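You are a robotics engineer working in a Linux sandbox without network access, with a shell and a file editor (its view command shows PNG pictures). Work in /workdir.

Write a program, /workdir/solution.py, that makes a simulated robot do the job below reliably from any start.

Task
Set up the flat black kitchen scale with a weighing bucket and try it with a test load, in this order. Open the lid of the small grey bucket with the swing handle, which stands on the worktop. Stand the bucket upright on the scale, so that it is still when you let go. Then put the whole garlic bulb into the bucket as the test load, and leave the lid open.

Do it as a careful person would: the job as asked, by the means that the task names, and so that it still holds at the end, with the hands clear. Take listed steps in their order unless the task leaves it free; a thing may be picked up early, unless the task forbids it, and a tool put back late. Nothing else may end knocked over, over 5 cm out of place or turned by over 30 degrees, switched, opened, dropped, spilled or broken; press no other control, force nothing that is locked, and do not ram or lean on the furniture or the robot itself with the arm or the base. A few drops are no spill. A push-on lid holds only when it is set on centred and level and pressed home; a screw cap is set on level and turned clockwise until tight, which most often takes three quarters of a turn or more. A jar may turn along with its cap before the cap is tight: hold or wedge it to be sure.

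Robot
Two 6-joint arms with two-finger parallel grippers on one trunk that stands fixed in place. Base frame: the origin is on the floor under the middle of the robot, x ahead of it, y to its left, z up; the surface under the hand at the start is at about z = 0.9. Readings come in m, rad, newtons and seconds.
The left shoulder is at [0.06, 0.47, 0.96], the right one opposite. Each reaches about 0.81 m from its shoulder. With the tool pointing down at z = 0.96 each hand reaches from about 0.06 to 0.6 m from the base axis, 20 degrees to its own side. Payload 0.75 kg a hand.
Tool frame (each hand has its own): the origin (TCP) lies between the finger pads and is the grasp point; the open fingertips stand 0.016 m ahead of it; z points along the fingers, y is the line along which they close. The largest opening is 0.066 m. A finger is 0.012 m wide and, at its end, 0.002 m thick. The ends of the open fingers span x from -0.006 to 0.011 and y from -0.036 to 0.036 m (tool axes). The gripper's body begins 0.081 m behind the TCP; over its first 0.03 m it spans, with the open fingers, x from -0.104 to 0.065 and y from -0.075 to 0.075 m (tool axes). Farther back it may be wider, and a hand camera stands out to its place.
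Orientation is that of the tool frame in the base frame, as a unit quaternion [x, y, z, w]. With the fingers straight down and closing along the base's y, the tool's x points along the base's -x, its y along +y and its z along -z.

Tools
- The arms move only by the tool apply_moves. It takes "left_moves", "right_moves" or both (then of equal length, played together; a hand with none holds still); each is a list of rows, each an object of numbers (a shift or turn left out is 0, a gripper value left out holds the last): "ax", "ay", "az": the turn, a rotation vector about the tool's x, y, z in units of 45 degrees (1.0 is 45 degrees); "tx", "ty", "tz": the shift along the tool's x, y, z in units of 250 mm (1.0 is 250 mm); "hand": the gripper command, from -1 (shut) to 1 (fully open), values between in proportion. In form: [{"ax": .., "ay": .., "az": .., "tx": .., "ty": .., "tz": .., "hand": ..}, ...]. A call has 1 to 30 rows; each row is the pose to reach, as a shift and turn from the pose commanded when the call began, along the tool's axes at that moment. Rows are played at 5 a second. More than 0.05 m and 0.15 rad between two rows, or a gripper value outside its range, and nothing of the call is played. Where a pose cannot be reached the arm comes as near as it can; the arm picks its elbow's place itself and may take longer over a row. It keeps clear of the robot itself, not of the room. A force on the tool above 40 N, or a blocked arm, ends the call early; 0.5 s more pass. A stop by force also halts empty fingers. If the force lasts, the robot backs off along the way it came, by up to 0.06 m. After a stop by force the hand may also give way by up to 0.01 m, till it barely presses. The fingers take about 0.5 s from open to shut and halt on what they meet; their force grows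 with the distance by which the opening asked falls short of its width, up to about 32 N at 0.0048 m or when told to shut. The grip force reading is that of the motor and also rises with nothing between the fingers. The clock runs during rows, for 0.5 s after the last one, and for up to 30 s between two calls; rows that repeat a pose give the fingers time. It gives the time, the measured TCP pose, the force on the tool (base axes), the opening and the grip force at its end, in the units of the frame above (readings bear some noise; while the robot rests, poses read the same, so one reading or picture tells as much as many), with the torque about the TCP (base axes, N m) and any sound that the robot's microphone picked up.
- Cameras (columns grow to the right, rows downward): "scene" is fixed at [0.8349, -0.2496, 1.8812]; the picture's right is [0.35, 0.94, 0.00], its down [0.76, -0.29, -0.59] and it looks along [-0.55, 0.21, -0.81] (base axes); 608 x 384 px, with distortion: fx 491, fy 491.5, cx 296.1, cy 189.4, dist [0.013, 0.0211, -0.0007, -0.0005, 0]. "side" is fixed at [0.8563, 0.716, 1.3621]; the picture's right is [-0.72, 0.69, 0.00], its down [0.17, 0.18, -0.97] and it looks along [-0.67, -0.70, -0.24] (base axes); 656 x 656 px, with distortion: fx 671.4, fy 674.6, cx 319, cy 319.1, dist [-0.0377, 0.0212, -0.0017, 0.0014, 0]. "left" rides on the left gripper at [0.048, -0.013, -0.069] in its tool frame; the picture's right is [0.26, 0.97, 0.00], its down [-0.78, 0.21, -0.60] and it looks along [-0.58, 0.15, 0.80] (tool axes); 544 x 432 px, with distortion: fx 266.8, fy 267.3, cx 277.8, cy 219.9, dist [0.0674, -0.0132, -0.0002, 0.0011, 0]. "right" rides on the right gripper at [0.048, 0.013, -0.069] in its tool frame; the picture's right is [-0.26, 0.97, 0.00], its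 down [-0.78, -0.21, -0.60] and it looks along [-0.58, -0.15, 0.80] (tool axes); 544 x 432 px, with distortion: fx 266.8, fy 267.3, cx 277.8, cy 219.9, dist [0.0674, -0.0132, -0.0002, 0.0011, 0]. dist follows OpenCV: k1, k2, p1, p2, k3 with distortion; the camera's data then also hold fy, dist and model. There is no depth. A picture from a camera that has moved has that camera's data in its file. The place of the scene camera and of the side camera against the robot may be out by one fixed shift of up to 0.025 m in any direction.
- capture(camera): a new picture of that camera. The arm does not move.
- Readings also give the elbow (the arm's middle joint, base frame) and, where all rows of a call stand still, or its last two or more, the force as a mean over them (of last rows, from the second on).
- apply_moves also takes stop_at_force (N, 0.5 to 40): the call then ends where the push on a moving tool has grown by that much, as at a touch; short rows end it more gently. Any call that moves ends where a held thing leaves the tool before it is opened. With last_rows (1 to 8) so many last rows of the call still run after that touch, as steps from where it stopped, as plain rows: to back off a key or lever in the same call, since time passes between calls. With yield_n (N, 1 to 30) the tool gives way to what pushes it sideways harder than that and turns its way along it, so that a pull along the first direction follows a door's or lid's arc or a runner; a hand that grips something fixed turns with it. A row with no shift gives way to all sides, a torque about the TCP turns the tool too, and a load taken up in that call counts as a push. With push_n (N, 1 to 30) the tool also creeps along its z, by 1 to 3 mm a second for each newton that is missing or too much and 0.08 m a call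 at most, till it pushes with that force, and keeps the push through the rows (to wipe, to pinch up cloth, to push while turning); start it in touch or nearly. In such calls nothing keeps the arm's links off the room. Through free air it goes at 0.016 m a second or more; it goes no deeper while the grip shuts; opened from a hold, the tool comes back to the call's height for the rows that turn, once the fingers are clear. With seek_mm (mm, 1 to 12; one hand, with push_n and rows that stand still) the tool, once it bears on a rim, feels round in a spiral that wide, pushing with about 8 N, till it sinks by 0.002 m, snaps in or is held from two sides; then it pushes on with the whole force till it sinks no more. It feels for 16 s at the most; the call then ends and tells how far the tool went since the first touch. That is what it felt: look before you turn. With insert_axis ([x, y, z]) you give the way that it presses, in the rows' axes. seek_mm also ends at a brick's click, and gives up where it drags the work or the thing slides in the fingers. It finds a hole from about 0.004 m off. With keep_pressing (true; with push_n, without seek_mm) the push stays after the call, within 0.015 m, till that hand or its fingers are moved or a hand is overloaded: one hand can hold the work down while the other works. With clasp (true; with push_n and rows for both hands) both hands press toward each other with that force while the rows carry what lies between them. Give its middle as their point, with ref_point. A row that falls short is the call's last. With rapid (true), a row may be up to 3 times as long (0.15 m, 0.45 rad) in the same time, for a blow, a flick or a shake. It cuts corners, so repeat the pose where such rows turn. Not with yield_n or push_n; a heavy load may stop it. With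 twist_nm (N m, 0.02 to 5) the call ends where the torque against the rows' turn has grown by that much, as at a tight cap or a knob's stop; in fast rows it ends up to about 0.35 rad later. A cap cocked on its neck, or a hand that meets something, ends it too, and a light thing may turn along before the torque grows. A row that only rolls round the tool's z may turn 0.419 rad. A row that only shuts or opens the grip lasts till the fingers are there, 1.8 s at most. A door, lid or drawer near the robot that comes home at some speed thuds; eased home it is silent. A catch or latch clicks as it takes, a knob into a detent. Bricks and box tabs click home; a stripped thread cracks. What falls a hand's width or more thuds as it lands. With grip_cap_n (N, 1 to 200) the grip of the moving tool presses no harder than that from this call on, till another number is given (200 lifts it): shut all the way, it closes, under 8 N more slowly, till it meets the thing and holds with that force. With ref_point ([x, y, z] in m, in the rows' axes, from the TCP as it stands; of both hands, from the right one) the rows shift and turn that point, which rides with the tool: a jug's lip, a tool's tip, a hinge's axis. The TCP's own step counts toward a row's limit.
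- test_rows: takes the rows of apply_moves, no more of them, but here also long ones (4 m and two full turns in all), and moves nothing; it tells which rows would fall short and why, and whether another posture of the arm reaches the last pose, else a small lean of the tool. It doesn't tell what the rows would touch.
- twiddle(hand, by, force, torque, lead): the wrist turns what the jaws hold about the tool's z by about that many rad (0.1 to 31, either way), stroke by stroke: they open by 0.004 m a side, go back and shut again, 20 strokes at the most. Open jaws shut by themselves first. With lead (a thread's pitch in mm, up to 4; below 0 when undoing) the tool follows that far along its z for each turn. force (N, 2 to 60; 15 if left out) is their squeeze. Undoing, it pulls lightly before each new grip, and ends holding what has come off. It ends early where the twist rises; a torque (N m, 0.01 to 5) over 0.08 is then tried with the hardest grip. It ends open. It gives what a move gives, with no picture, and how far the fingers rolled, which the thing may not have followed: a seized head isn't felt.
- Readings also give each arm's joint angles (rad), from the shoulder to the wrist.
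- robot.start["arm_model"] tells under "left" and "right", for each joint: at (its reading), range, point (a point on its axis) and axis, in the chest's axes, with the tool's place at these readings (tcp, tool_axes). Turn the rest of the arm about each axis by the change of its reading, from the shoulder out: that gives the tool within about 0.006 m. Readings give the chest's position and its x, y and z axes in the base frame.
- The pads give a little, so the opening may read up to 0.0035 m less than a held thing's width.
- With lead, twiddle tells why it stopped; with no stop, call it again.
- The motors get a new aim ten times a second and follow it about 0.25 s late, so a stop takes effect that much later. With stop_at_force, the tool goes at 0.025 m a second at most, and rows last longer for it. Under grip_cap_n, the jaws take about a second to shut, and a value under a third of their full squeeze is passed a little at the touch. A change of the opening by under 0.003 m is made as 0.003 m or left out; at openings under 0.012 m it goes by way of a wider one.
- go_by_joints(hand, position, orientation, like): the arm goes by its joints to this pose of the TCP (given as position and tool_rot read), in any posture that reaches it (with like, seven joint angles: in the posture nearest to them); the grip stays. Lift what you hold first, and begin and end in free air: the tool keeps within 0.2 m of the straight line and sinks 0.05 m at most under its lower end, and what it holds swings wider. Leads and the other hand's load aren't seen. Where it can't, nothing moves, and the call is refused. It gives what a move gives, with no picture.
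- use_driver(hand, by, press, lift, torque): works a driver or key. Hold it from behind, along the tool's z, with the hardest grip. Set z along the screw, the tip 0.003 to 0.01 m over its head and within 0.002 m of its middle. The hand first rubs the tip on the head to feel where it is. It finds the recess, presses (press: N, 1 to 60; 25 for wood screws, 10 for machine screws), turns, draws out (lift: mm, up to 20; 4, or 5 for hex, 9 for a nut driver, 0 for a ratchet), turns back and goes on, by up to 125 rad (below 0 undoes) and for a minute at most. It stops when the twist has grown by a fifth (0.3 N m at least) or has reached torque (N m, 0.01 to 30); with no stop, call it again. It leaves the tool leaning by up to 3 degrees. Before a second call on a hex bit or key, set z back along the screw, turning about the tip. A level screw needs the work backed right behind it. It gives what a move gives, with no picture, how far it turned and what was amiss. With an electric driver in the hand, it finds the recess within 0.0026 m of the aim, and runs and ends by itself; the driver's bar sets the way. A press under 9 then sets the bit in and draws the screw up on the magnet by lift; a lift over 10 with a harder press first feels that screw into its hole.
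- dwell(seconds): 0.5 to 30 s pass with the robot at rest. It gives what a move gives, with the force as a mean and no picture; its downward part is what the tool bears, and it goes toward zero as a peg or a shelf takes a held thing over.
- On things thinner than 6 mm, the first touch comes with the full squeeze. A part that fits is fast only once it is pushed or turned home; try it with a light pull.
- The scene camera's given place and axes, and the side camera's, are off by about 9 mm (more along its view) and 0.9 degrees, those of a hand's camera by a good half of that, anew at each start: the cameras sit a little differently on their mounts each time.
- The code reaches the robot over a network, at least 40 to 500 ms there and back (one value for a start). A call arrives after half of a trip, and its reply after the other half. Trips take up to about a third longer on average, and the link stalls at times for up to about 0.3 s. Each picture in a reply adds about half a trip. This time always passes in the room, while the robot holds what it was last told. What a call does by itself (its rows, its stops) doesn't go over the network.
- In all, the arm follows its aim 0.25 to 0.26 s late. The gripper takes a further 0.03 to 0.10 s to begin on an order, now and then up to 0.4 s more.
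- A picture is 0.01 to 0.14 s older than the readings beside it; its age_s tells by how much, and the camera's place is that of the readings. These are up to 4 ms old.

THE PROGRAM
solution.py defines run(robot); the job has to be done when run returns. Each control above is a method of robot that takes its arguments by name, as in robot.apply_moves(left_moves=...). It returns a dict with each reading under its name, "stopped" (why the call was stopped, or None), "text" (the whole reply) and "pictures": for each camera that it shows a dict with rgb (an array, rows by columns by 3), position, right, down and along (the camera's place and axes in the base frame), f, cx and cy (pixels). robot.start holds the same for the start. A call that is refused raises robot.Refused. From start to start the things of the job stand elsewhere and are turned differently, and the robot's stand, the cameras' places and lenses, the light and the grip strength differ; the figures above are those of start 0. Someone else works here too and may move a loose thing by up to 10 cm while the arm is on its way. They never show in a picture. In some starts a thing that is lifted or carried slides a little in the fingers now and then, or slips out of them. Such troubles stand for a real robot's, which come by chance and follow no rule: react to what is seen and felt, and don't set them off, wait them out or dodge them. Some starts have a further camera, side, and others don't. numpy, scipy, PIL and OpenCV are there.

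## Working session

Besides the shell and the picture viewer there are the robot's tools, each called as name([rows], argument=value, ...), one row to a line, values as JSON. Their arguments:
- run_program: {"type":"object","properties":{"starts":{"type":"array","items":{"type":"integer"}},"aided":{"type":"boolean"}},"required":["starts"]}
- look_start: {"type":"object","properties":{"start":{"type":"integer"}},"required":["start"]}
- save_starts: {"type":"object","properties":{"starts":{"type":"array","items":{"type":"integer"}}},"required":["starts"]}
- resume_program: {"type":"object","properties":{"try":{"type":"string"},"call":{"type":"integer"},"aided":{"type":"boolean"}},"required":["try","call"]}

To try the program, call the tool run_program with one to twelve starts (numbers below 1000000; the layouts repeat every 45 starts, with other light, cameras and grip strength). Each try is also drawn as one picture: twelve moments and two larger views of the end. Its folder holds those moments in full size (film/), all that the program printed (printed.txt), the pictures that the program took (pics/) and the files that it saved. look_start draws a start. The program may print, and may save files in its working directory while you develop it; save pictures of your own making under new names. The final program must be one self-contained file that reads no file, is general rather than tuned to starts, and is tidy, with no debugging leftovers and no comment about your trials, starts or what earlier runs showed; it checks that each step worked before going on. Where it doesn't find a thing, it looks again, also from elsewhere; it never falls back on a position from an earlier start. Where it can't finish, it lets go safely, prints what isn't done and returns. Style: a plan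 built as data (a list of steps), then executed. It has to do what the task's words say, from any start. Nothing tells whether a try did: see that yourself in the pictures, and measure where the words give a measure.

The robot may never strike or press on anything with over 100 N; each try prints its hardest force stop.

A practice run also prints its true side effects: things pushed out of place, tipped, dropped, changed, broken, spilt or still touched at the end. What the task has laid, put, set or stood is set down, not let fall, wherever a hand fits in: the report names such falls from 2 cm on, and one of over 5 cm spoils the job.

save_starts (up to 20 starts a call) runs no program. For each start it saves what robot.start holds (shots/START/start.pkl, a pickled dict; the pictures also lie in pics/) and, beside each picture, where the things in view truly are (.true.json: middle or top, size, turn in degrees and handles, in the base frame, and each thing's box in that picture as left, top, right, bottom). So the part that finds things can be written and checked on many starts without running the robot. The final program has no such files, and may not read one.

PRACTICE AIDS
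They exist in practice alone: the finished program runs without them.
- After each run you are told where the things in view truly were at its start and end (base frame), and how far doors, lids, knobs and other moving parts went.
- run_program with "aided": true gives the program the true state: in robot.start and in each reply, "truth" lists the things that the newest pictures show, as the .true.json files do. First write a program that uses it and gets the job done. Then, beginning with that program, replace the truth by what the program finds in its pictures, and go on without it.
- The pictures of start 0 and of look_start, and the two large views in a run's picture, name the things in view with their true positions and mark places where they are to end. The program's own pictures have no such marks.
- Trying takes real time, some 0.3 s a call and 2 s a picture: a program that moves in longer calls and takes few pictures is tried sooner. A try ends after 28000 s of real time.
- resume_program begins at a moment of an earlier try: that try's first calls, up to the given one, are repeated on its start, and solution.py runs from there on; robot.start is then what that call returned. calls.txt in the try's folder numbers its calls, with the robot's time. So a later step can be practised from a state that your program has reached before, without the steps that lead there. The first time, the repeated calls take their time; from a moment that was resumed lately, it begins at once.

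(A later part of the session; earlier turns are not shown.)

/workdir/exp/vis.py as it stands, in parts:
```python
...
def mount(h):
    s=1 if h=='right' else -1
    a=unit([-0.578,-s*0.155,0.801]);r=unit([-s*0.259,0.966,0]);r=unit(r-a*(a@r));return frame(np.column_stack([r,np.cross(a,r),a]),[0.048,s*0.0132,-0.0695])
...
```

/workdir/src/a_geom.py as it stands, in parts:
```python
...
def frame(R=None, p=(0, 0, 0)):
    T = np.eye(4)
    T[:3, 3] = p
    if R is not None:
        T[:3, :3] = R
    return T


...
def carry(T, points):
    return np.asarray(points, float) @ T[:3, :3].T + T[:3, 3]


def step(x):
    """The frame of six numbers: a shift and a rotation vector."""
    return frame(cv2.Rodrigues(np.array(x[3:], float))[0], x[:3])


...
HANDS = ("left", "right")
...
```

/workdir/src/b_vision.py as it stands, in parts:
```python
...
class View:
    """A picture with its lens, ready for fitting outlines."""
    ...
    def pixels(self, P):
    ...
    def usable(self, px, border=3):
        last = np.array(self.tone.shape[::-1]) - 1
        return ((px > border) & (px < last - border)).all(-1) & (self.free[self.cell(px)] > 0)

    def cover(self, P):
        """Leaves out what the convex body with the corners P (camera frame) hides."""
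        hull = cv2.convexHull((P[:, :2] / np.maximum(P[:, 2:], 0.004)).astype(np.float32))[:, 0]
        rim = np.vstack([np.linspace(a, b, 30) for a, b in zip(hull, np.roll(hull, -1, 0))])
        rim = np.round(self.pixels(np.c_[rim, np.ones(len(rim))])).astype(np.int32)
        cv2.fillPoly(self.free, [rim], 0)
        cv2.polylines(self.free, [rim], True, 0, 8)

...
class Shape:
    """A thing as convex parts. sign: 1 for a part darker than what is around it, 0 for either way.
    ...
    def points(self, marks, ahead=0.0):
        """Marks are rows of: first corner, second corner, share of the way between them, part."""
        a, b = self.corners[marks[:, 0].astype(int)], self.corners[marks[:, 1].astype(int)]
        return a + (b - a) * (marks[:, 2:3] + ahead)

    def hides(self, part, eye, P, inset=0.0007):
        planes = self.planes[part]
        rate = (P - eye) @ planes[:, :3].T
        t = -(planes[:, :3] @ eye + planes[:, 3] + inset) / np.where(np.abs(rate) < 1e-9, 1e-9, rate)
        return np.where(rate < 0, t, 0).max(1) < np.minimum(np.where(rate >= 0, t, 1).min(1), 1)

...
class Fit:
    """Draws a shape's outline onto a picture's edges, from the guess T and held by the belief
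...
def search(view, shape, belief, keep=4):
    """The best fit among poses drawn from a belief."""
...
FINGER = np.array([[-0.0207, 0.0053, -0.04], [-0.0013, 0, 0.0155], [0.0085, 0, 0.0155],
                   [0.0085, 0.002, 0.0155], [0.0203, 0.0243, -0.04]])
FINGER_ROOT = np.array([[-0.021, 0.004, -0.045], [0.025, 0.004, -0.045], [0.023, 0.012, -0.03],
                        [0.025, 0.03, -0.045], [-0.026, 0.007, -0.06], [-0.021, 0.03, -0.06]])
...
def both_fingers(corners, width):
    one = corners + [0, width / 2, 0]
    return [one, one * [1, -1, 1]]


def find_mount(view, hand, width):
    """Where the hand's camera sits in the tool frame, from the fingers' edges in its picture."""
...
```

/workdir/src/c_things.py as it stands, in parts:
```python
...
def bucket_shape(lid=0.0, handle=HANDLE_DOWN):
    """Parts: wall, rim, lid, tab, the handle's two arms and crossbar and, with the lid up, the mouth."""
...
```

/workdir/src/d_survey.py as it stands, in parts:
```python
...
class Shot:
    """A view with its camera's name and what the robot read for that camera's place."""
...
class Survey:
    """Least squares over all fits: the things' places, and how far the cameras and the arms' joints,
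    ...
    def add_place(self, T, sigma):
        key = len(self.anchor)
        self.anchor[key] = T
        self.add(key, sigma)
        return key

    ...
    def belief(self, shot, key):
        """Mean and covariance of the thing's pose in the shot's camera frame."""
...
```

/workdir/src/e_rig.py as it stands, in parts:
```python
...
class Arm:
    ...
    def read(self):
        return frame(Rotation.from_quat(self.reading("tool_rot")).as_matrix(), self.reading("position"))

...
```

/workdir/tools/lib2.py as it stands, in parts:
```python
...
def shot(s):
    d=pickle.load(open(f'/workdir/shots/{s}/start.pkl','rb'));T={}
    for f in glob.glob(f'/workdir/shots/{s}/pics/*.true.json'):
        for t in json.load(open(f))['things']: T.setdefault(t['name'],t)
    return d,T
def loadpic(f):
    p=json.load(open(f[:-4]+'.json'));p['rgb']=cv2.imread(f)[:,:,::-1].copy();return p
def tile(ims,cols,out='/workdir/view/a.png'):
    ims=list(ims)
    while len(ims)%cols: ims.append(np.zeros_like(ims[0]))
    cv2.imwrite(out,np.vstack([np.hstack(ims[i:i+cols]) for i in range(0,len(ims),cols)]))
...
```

View /workdir/view/a.png

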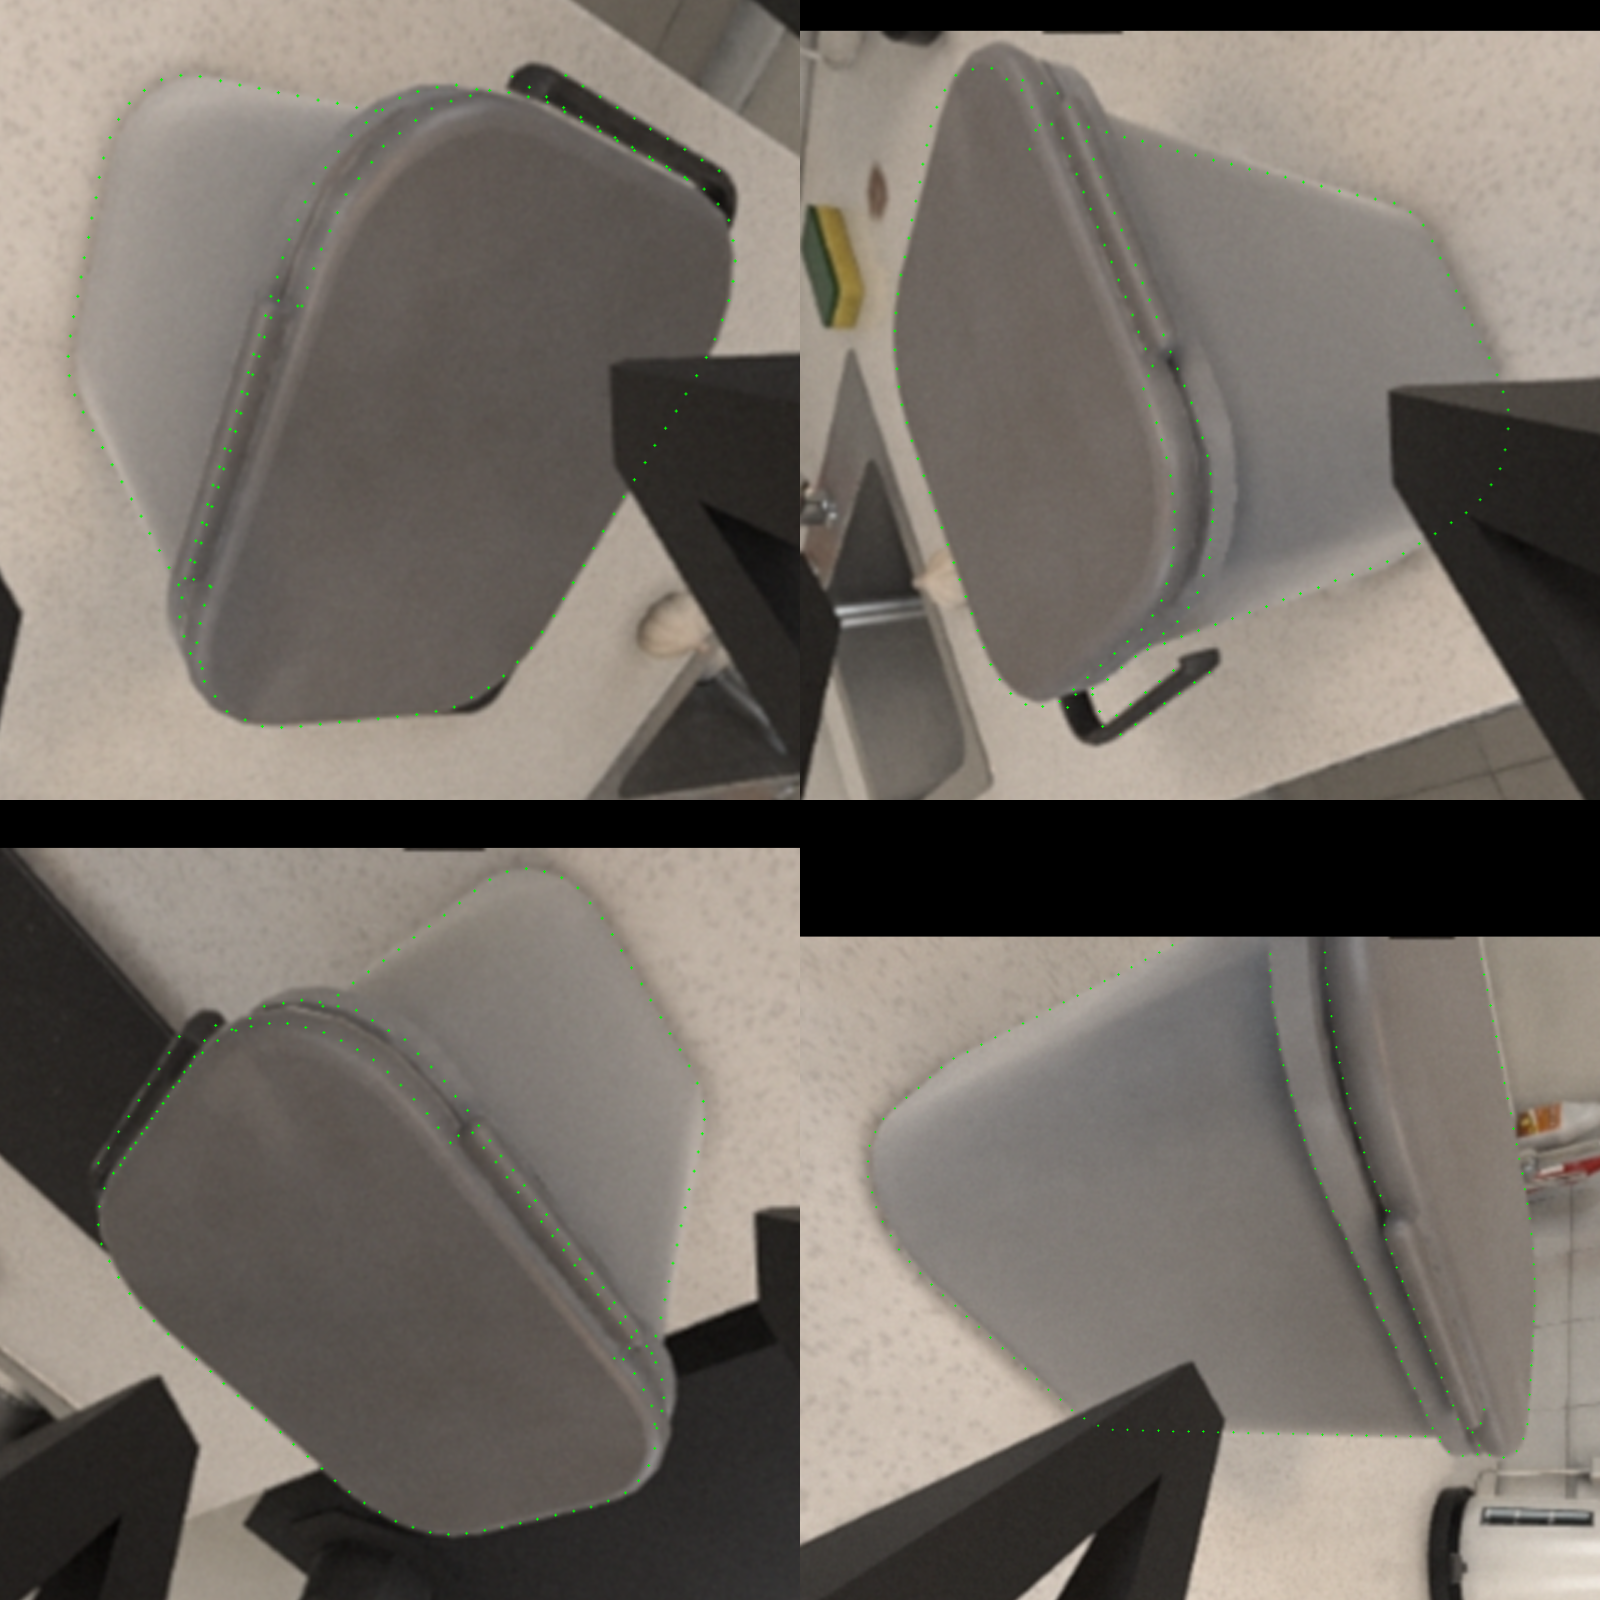

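```bash
cd /workdir && cat > tools/mkbench.py <<'E'
exec(open('tools/lib2.py').read())
B=bucket_shape();D=[];rng=np.random.default_rng(0)
def hop(v,f,bel,n):
    for i in range(n):
        T=f.T@step(rng.multivariate_normal(np.zeros(6),inv(f.weight/100+inv(bel[1]))));g=Fit(v,B,T,bel,(3,2,1.3,1))
        if g.score>f.score: f=g
    return f
def add(pic,h,M,w,mean,cov):
    v=View(pic)
    for P in both_fingers(np.vstack([FINGER,FINGER_ROOT]),w): v.cover(carry(inv(M),P))
    f=search(v,B,(mean,cov))
    if f.count<100: return
    f=hop(v,f,(mean,cov),25);D.append(({k:pic[k] for k in('rgb','f','fy','cx','cy','dist')},v.free,f.T,cov,f.quality))
for st in(9,6,27):
    run=f'runs/009_start{st}';F=pickle.load(open(run+'/fixes.pkl','rb'));S=Survey();W=F[0]['W'];key=S.add_place(W,[.01,.01,.0005,.002,.002,.07])
    for h in HANDS: S.mount[h]=find_mount(View(loadpic(f'{run}/pics/000_{h}.png')),h,.066)
    for f in F[::2]: add(f['pic'],f['h'],S.mount[f['h']],f['w'],*S.belief(Shot(None,f['h'],f['read'],f['q']),key))
n,T,sv,arms,rd,extra=pickle.load(open('runs/010_start6/cp1.pkl','rb'))
S=Survey();S.mount=sv['mount'];key=S.add_place(sv['anchor'][0],[.01,.01,.0005,.002,.002,.07])
for f,(s,*r) in zip(sorted(glob.glob('runs/010_start6/pics/*_right.png'))[2:],sv['sights'][:4]): add(loadpic(f),'right',S.mount['right'],.066,*S.belief(Shot(**s),key))
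pickle.dump(D,open('/tmp/bench.pkl','wb'));print(len(D),np.round(sorted(d[4] for d in D),2),[round(d[4],2) for d in D[-4:]])
E
cat > tools/bench.py <<'E'
def bench(fn,reps=2):
    D=pickle.load(open('/tmp/bench.pkl','rb'));rng=np.random.default_rng(5);E=[];t=time.time();B=bucket_shape()
    for pic,free,T,cov,q in D:
        v=View(pic);v.free=free
        for r in range(reps):
            f=fn(v,B,(T@step(rng.multivariate_normal(np.zeros(6),cov)),cov));E.append((1000*norm(carry(f.T,B.corners)-carry(T,B.corners),axis=1).max(),f.quality,q))
    E=np.array(E);print('n',len(E),'bad>3mm',(E[:,0]>3).sum(),'>8mm',(E[:,0]>8).sum(),'%.2fs'%((time.time()-t)/len(E)),E[E[:,0]>3][:12].round(2).tolist())
E
python3 tools/mkbench.py; python3 - <<'E'
exec(open('tools/lib2.py').read());exec(open('tools/bench.py').read())
bench(search)
E
```

```text
61 [0.53 0.56 0.56 0.57 0.58 0.58 0.59 0.6  0.62 0.63 0.63 0.64 0.64 0.66 0.67 0.68 0.69 0.69 0.69 0.7  0.71 0.71 0.71 0.72 0.72 0.72 0.72 0.73 0.73 0.73 0.75 0.75 0.75
 0.75 0.75 0.75 0.76 0.76 0.77 0.77 0.77 0.77 0.77 0.77 0.78 0.78 0.79 0.79 0.79 0.79 0.8  0.8  0.8  0.82 0.82 0.82 0.82 0.82 0.85 0.85 0.88] [np.float64(0.59), np.float64(0.6), np.float64(0.56), np.float64(0.69)]
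n 122 bad>3mm 17 >8mm 6 0.25s [[3.03, 0.56, 0.56], [9.57, 0.83, 0.85], [3.24, 0.5, 0.53], [5.44, 0.65, 0.72], [12.25, 0.68, 0.69], [6.99, 0.72, 0.77], [13.01, 0.74, 0.77], [10.42, 0.66, 0.79], [4.8, 0.7, 0.75], [3.77, 0.71, 0.75], [7.78, 0.74, 0.75], [4.38, 0.52, 0.59]]
```

```bash
cd /workdir && python3 - <<'E'
exec(open('tools/lib2.py').read());exec(open('tools/bench.py').read())
def hop(n,k,bl):
    def fn(v,B,bel):
        f=search(v,B,bel);rng=np.random.default_rng(0)
        for i in range(n):
            if f.count==0: break
            T=f.T@step(rng.multivariate_normal(np.zeros(6),inv(f.weight/k+inv(bel[1]))));g=Fit(v,B,T,bel,bl)
            if g.score>f.score: f=g
        return f
    return fn
def axes(k,bl,m=3):
    def fn(v,B,bel):
        f=search(v,B,bel)
        for rep in range(3):
            s=np.array([1,1,1,.1,.1,.1]);val,vec=np.linalg.eigh(inv(f.weight+inv(bel[1]))*np.outer(s,s));f0=f
            for d in (vec*np.sqrt(val)).T[-m:]/s:
                for sg in(-k,k):
                    g=Fit(v,B,f0.T@step(d*sg),bel,bl)
                    if g.score>f.score: f=g
            if f.score<f0.score+.01: break
        return f
    return fn
for a in((12,100,(3,2,1.3,1)),(12,50,(2,1.5,1.2,1))): print(a);bench(hop(*a))
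for a in((12,(3,2,1.3,1)),(20,(3,2,1.3,1)),(14,(2,1.5,1.2,1),5)): print(a);bench(axes(*a))
E
```

```text
(12, 100, (3, 2, 1.3, 1))
n 122 bad>3mm 9 >8mm 2 0.39s [[3.19, 0.57, 0.56], [4.2, 0.84, 0.85], [8.06, 0.73, 0.77], [13.86, 0.76, 0.77], [4.37, 0.7, 0.75], [3.74, 0.71, 0.75], [7.03, 0.74, 0.75], [4.8, 0.54, 0.59], [4.67, 0.54, 0.56]]
(12, 50, (2, 1.5, 1.2, 1))
n 122 bad>3mm 8 >8mm 2 0.38s [[3.01, 0.56, 0.56], [7.46, 0.76, 0.75], [10.97, 0.75, 0.77], [6.17, 0.76, 0.77], [4.08, 0.7, 0.75], [7.78, 0.74, 0.75], [10.77, 0.47, 0.6], [4.83, 0.54, 0.56]]
(12, (3, 2, 1.3, 1))
n 122 bad>3mm 15 >8mm 3 0.32s [[9.57, 0.83, 0.85], [3.14, 0.51, 0.53], [5.34, 0.66, 0.72], [5.23, 0.76, 0.75], [12.02, 0.68, 0.69], [5.62, 0.72, 0.77], [13.75, 0.75, 0.77], [4.67, 0.7, 0.75], [3.77, 0.71, 0.75], [7.78, 0.74, 0.75], [3.07, 0.74, 0.75], [4.45, 0.52, 0.59]]
(20, (3, 2, 1.3, 1))
n 122 bad>3mm 10 >8mm 2 0.33s [[9.57, 0.83, 0.85], [6.99, 0.72, 0.77], [13.7, 0.75, 0.77], [4.25, 0.7, 0.75], [3.77, 0.71, 0.75], [6.22, 0.74, 0.75], [4.46, 0.53, 0.59], [4.87, 0.54, 0.59], [4.87, 0.54, 0.56], [4.55, 0.53, 0.56]]
(14, (2, 1.5, 1.2, 1), 5)
n 122 bad>3mm 9 >8mm 1 0.36s [[3.15, 0.57, 0.56], [4.03, 0.85, 0.85], [13.04, 0.76, 0.77], [5.6, 0.77, 0.77], [7.78, 0.74, 0.75], [4.43, 0.53, 0.59], [6.08, 0.54, 0.59], [4.81, 0.55, 0.56], [4.5, 0.53, 0.56]]
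```

```bash
cd /workdir && python3 - <<'E'
exec(open('tools/lib2.py').read());exec(open('tools/bench.py').read())
class Outer(Shape):
    def outline(s,view,T,gap=5):
        m=Shape.outline(s,view,T,gap);eye=inv(T)[:3,3]
        for k in range(len(s.parts)):
            m=m[~s.hides(k,eye,eye+3*(s.points(m)-eye))|(m[:,3]==k)|(s.sign[m[:,3].astype(int)]!=0)]
        return m
B0=bucket_shape();O=Outer(B0.parts,B0.sign,B0.shortest,B0.faces)
def s2(n,k,bl,bl2,both=False):
    def fn(v,B,bel):
        f=search(v,O,bel);f=Fit(v,B,f.T,bel,bl2);rng=np.random.default_rng(0)
        if both: f=max(f,search(v,B,bel),key=lambda f:f.score)
        for i in range(n):
            if f.count==0: break
            T=f.T@step(rng.multivariate_normal(np.zeros(6),inv(f.weight/k+inv(bel[1]))));g=Fit(v,B,T,bel,bl)
            if g.score>f.score: f=g
        return f
    return fn
for a in((0,100,(),(2,1.3,1)),(0,100,(),(2,1.3,1),True),(12,70,(2.5,1.7,1.2,1),(2,1.3,1),True),(30,70,(2.5,1.7,1.2,1),(2,1.3,1),True)): print(a);bench(s2(*a))
E
```

```text
(0, 100, (), (2, 1.3, 1))
n 122 bad>3mm 19 >8mm 9 0.25s [[3.64, 0.51, 0.64], [17.91, 0.54, 0.78], [16.71, 0.48, 0.82], [5.68, 0.58, 0.82], [21.42, 0.61, 0.85], [5.84, 0.52, 0.53], [5.69, 0.51, 0.53], [5.38, 0.66, 0.72], [6.38, 0.69, 0.71], [4.31, 0.62, 0.71], [14.89, 0.46, 0.69], [11.22, 0.42, 0.69]]
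(0, 100, (), (2, 1.3, 1), True)
n 122 bad>3mm 10 >8mm 4 0.40s [[9.57, 0.83, 0.85], [5.84, 0.52, 0.53], [5.38, 0.66, 0.72], [12.25, 0.68, 0.69], [7.63, 0.74, 0.77], [12.86, 0.75, 0.77], [10.42, 0.66, 0.79], [4.44, 0.7, 0.75], [3.68, 0.71, 0.75], [7.78, 0.74, 0.75]]
(12, 70, (2.5, 1.7, 1.2, 1), (2, 1.3, 1), True)
n 122 bad>3mm 8 >8mm 1 0.51s [[3.08, 0.57, 0.56], [4.03, 0.83, 0.85], [5.84, 0.52, 0.53], [7.63, 0.74, 0.77], [14.43, 0.76, 0.77], [4.46, 0.7, 0.75], [3.68, 0.71, 0.75], [7.78, 0.74, 0.75]]
(30, 70, (2.5, 1.7, 1.2, 1), (2, 1.3, 1), True)
n 122 bad>3mm 8 >8mm 1 0.69s [[5.76, 0.52, 0.53], [7.4, 0.76, 0.75], [10.34, 0.75, 0.77], [5.88, 0.76, 0.77], [4.23, 0.7, 0.75], [3.68, 0.71, 0.75], [7.78, 0.74, 0.75], [4.13, 0.57, 0.56]]
```

```bash
cd /workdir && python3 - <<'E'
exec(open('tools/lib2.py').read())
ims=[]
def warm(rgb,c,r):
    L=np.log(cv2.GaussianBlur(rgb,(0,0),1.2).astype(np.float32)+10);w=L[...,0]-L[...,2]
    k=50/r/2.5;M=np.array([[k,0,50-k*c[0]],[0,k,50-k*c[1]]]);w=cv2.warpAffine(w,M,(100,100));o=cv2.warpAffine(rgb[:,:,::-1],M,(100,100))
    return np.vstack([o,cv2.cvtColor(np.clip(128+(w-np.median(w))*700,0,255).astype(np.uint8),cv2.COLOR_GRAY2BGR)])
for s in range(35):
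    d,T=shot(s);p=d['pictures']['scene'];v=View(p);E=frame(np.column_stack([p['right'],p['down'],p['along']]),p['position'])
    P=carry(inv(E),T['garlic bulb']['centre']);ims.append(warm(p['rgb'],v.pixels(P),.028*p['f']/P[2]))
for f,c,r in(('017_start6/pics/144_left',(295,100),46),('017_start6/pics/148_left',(297,130),57)): ims.append(warm(loadpic('runs/'+f+'.png')['rgb'],c,r))
for s in range(17):
    d,T=shot(s);p=d['pictures']['left'];v=View(p);E=frame(np.column_stack([p['right'],p['down'],p['along']]),p['position'])
    P=carry(inv(E),T['garlic bulb']['centre']);c=v.pixels(P)
    if v.usable(c): ims.append(warm(p['rgb'],c,.028*p['f']/P[2]))
tile(ims,16)
E
```

```text
(no output)
```

View /workdir/view/a.png

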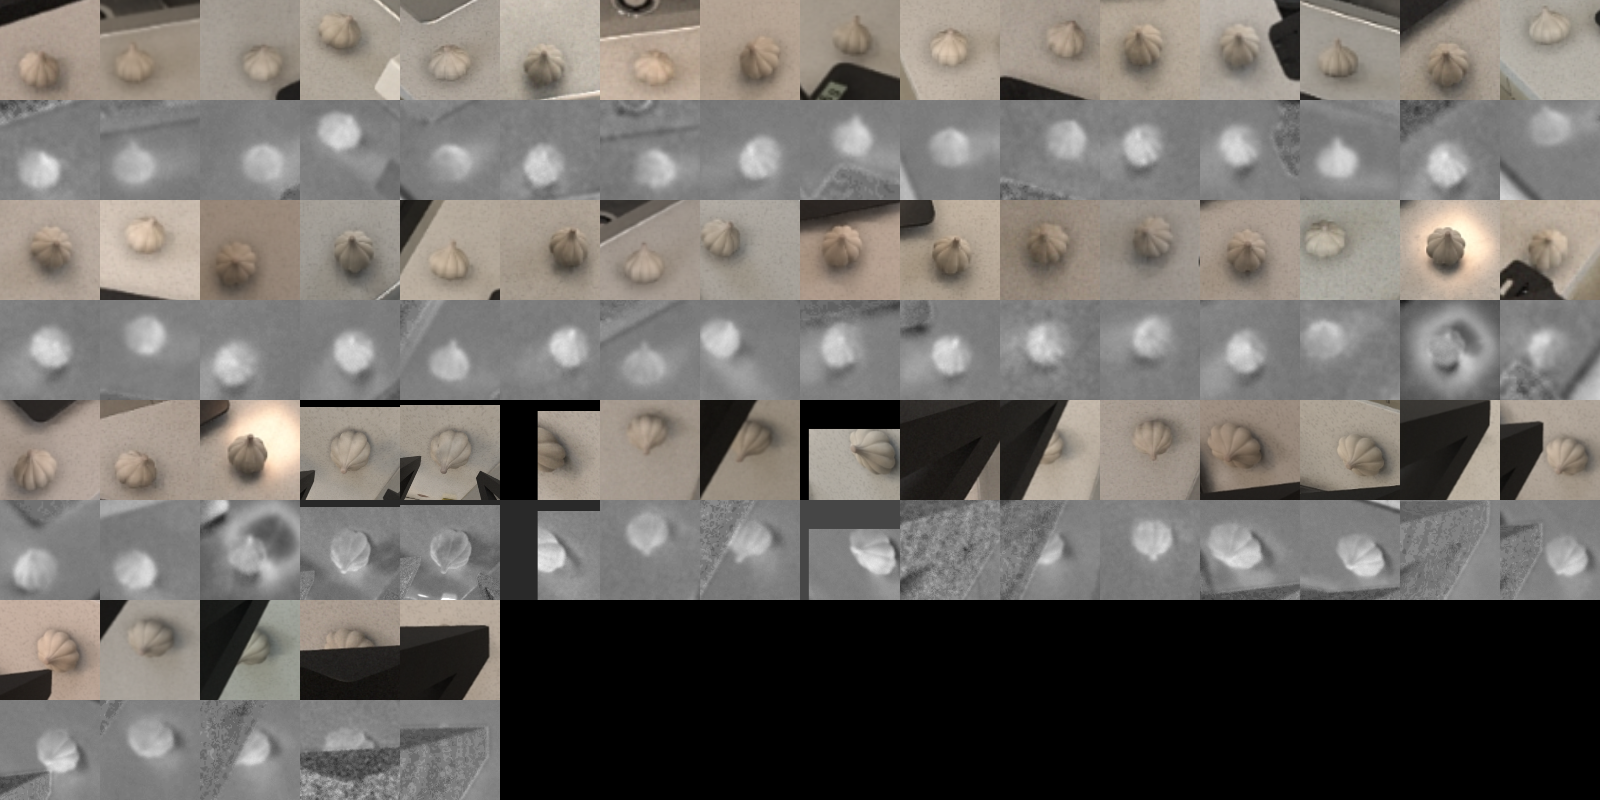

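```bash
cd /workdir && python3 - <<'E'
exec(open('tools/lib2.py').read())
ims=[]
for s in(3,5,21,1,29,18):
    d,T=shot(s);im=cv2.resize(d['pictures']['scene']['rgb'][:,:,::-1],(600,380));cv2.putText(im,str(s),(2,24),0,.9,(0,255,0),2)
    ims.append(np.vstack([im,cv2.resize(d['pictures']['side']['rgb'][:,:,::-1],(600,380))]))
tile(ims,3)
E
cat exp/x3.py exp/x4.py exp/x5.py exp/x6.py | cut -c1-420
```

```text
def run(robot):
    spy=Spy(robot);rig,X=restore(spy,'/workdir/runs/011_start6/cp2.pkl');key=X['key']
    L,R=rig.arms['left'],rig.arms['right'];key=rig.survey.add_place(spy.W(),[.003,.003,.0005,.002,.002,.03]);W=rig.survey.place(key);P=lambda *v:carry(W,v)
    B=bucket_shape(0,-HANDLE_DOWN)
    L.glide(shift(0,0.1,.1)@L.pose,grip=OPEN)
    Rh=tool(heading(-W[:3,1])-5*DEG,85*DEG,90*DEG);side=1 if Rh[2,1]>0 else -1
    R.glide(at_tip(P(0,.2,.22),Rh)@shift(.07,0,0),rest=1);see(rig,'right',key,B)
    R.glide(at_tip(P(0,.14,.19),Rh)@shift(.04,0,0),rest=1);see(rig,'right',key,B);W=rig.survey.place(key)
    w=.006;up=lambda p,w:at_tip(p,Rh,side*w/2)
    T=up(P(0,.095,.156),w);R.glide(up(P(0,.12,.162),w),T,grip=w);R.settle(T);show(rig,W,'right');print((inv(W)@T)[:3,3]);see(rig,'right',key,B);W=rig.survey.place(key)
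    T=up(P(0,.072,.154),w);R.glide(T,pace=.01);show(rig,W,'right');print((inv(W)@T)[:3,3]);spy.state('side')
    checkpoint(rig,'cp3',key=key,Rh=Rh,side=side,T=T)
    for w in np.arange(.016,.067,.008):
        R.glide(shift(0,0,max(0,(w-.014)/2))@T,grip=w,rest=3);show(rig,W,'right');spy.state('side')
def run(robot):
    spy=Spy(robot);rig,X=restore(spy,'/workdir/runs/012_start6/cp3.pkl');key,Rh,side,T=X['key'],X['Rh'],X['side'],X['T']
    L,R=rig.arms['left'],rig.arms['right'];W=rig.survey.place(key);P=lambda *v:carry(W,v)
    for w in (.016,.024,.03):
        R.glide(shift(0,0,max(0,(w-.014)/2))@T,grip=w,rest=3);show(rig,W,'right');print(rig.readings['text'][-300:] if 'sound' in rig.readings['text'] else '')
    spy.state('side')
    up=lambda p,w:at_tip(p,Rh,side*w/2)
    R.glide(up(P(0,.06,.168),.004),grip=.004,pace=.01);spy.state('side')
    for a in (15,30,45,60,75,90,100):
        R.glide(at_tip(carry(W@lid_frame(a*DEG),[0,.035,.16]),Rh),pace=.02);show(rig,W,'right');spy.state('side')
    R.glide(at_tip(P(0,.08,.29),Rh));spy.state('side')
    checkpoint(rig,'cp4',key=key)
def run(robot):
    spy=Spy(robot);rig,X=restore(spy,'/workdir/runs/012_start6/cp3.pkl');key,Rh,side,T=X['key'],X['Rh'],X['side'],X['T']
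    L,R=rig.arms['left'],rig.arms['right'];W=rig.survey.place(key);P=lambda *v:carry(W,v)
    for w in (.017,.02,.023,.026,.029):
        R.glide(shift(0,0,max(0,(w-.018)/2))@T,grip=w,rest=2);show(rig,W,'right');spy.state('right')
    R.grip(.006);R.glide(at_tip(P(0,.12,.165),Rh));spy.state('side')
    key=rig.survey.add_place(W,[.01,.01,.0005,.002,.002,.05]);B=bucket_shape(2.6*DEG,-HANDLE_DOWN)
    R.glide(at_tip(P(0,.15,.19),Rh)@shift(.05,0,0),rest=1,grip=OPEN);see(rig,'right',key,B);W=rig.survey.place(key)
    Rl=tool(heading(-W[:3,1])-5*DEG,78*DEG,90*DEG)
    T=at_tip(P(0,.09,.159),Rl);R.glide(T,grip=0);R.settle(T);R.glide(at_tip(P(0,.072,.159),Rl),pace=.01);spy.state('side')
    R.glide(at_tip(P(0,.07,.176),Rl),at_tip(P(0,.05,.19),Rl),pace=.01);spy.state('side')
    R.glide(*[at_tip(carry(W@lid_frame(a*DEG),[0,.04,.16]),Rl) for a in range(25,104,6)],pace=.02);spy.state('side')
    R.glide(at_tip(P(0,.08,.29),Rl));spy.state('side')
    checkpoint(rig,'cp4',key=key)
    R.glide(at_tip(P(0,.12,.29),tool(heading(-W[:3,1]),50*DEG,90*DEG))@shift(.06,0,0),grip=OPEN,rest=1);spy.state('right')
def run(robot):
    spy=Spy(robot);rig,X=restore(spy,'/workdir/runs/012_start6/cp3.pkl');key,Rh,side,T=X['key'],X['Rh'],X['side'],X['T']
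    L,R=rig.arms['left'],rig.arms['right'];W=rig.survey.place(key);P=lambda *v:carry(W,v)
    for w in (.017,.02,.023,.026):
        R.glide(shift(0,0,max(0,(w-.018)/2))@T,grip=w,rest=2)
    R.grip(.006);R.glide(at_tip(P(0,.12,.165),Rh))
    key=rig.survey.add_place(W,[.01,.01,.0005,.002,.002,.05]);B=bucket_shape(2.6*DEG,-HANDLE_DOWN)
    R.glide(at_tip(P(0,.15,.19),Rh)@shift(.05,0,0),rest=1,grip=OPEN);see(rig,'right',key,B);W=rig.survey.place(key)
    checkpoint(rig,'cp4',key=key,side=side)
    Rl=tool(heading(-W[:3,1])-5*DEG,80*DEG,90*DEG);low=lambda p:at_tip(p,Rl,-side*.033)
    T=low(P(0,.09,.162));R.glide(T);R.settle(T);R.glide(low(P(0,.067,.1625)),pace=.008);spy.state('side')
    arc=lambda a:low(carry(W@lid_frame(a*DEG),[0,.067-.017*min(1,a/90),.16]))
    for a0,a1 in((2,20),(20,40),(40,60),(60,80),(80,100)):
        R.glide(*[arc(a) for a in np.linspace(a0,a1,6)[1:]],pace=.008);spy.state('side')
    R.glide(low(P(0,.0,.30)));spy.state('side')
    R.glide(at_tip(P(0,.12,.29),tool(heading(-W[:3,1]),50*DEG,90*DEG))@shift(.06,0,0),grip=OPEN,rest=1);spy.state('right')
    checkpoint(rig,'cp5',key=key,side=side)
```

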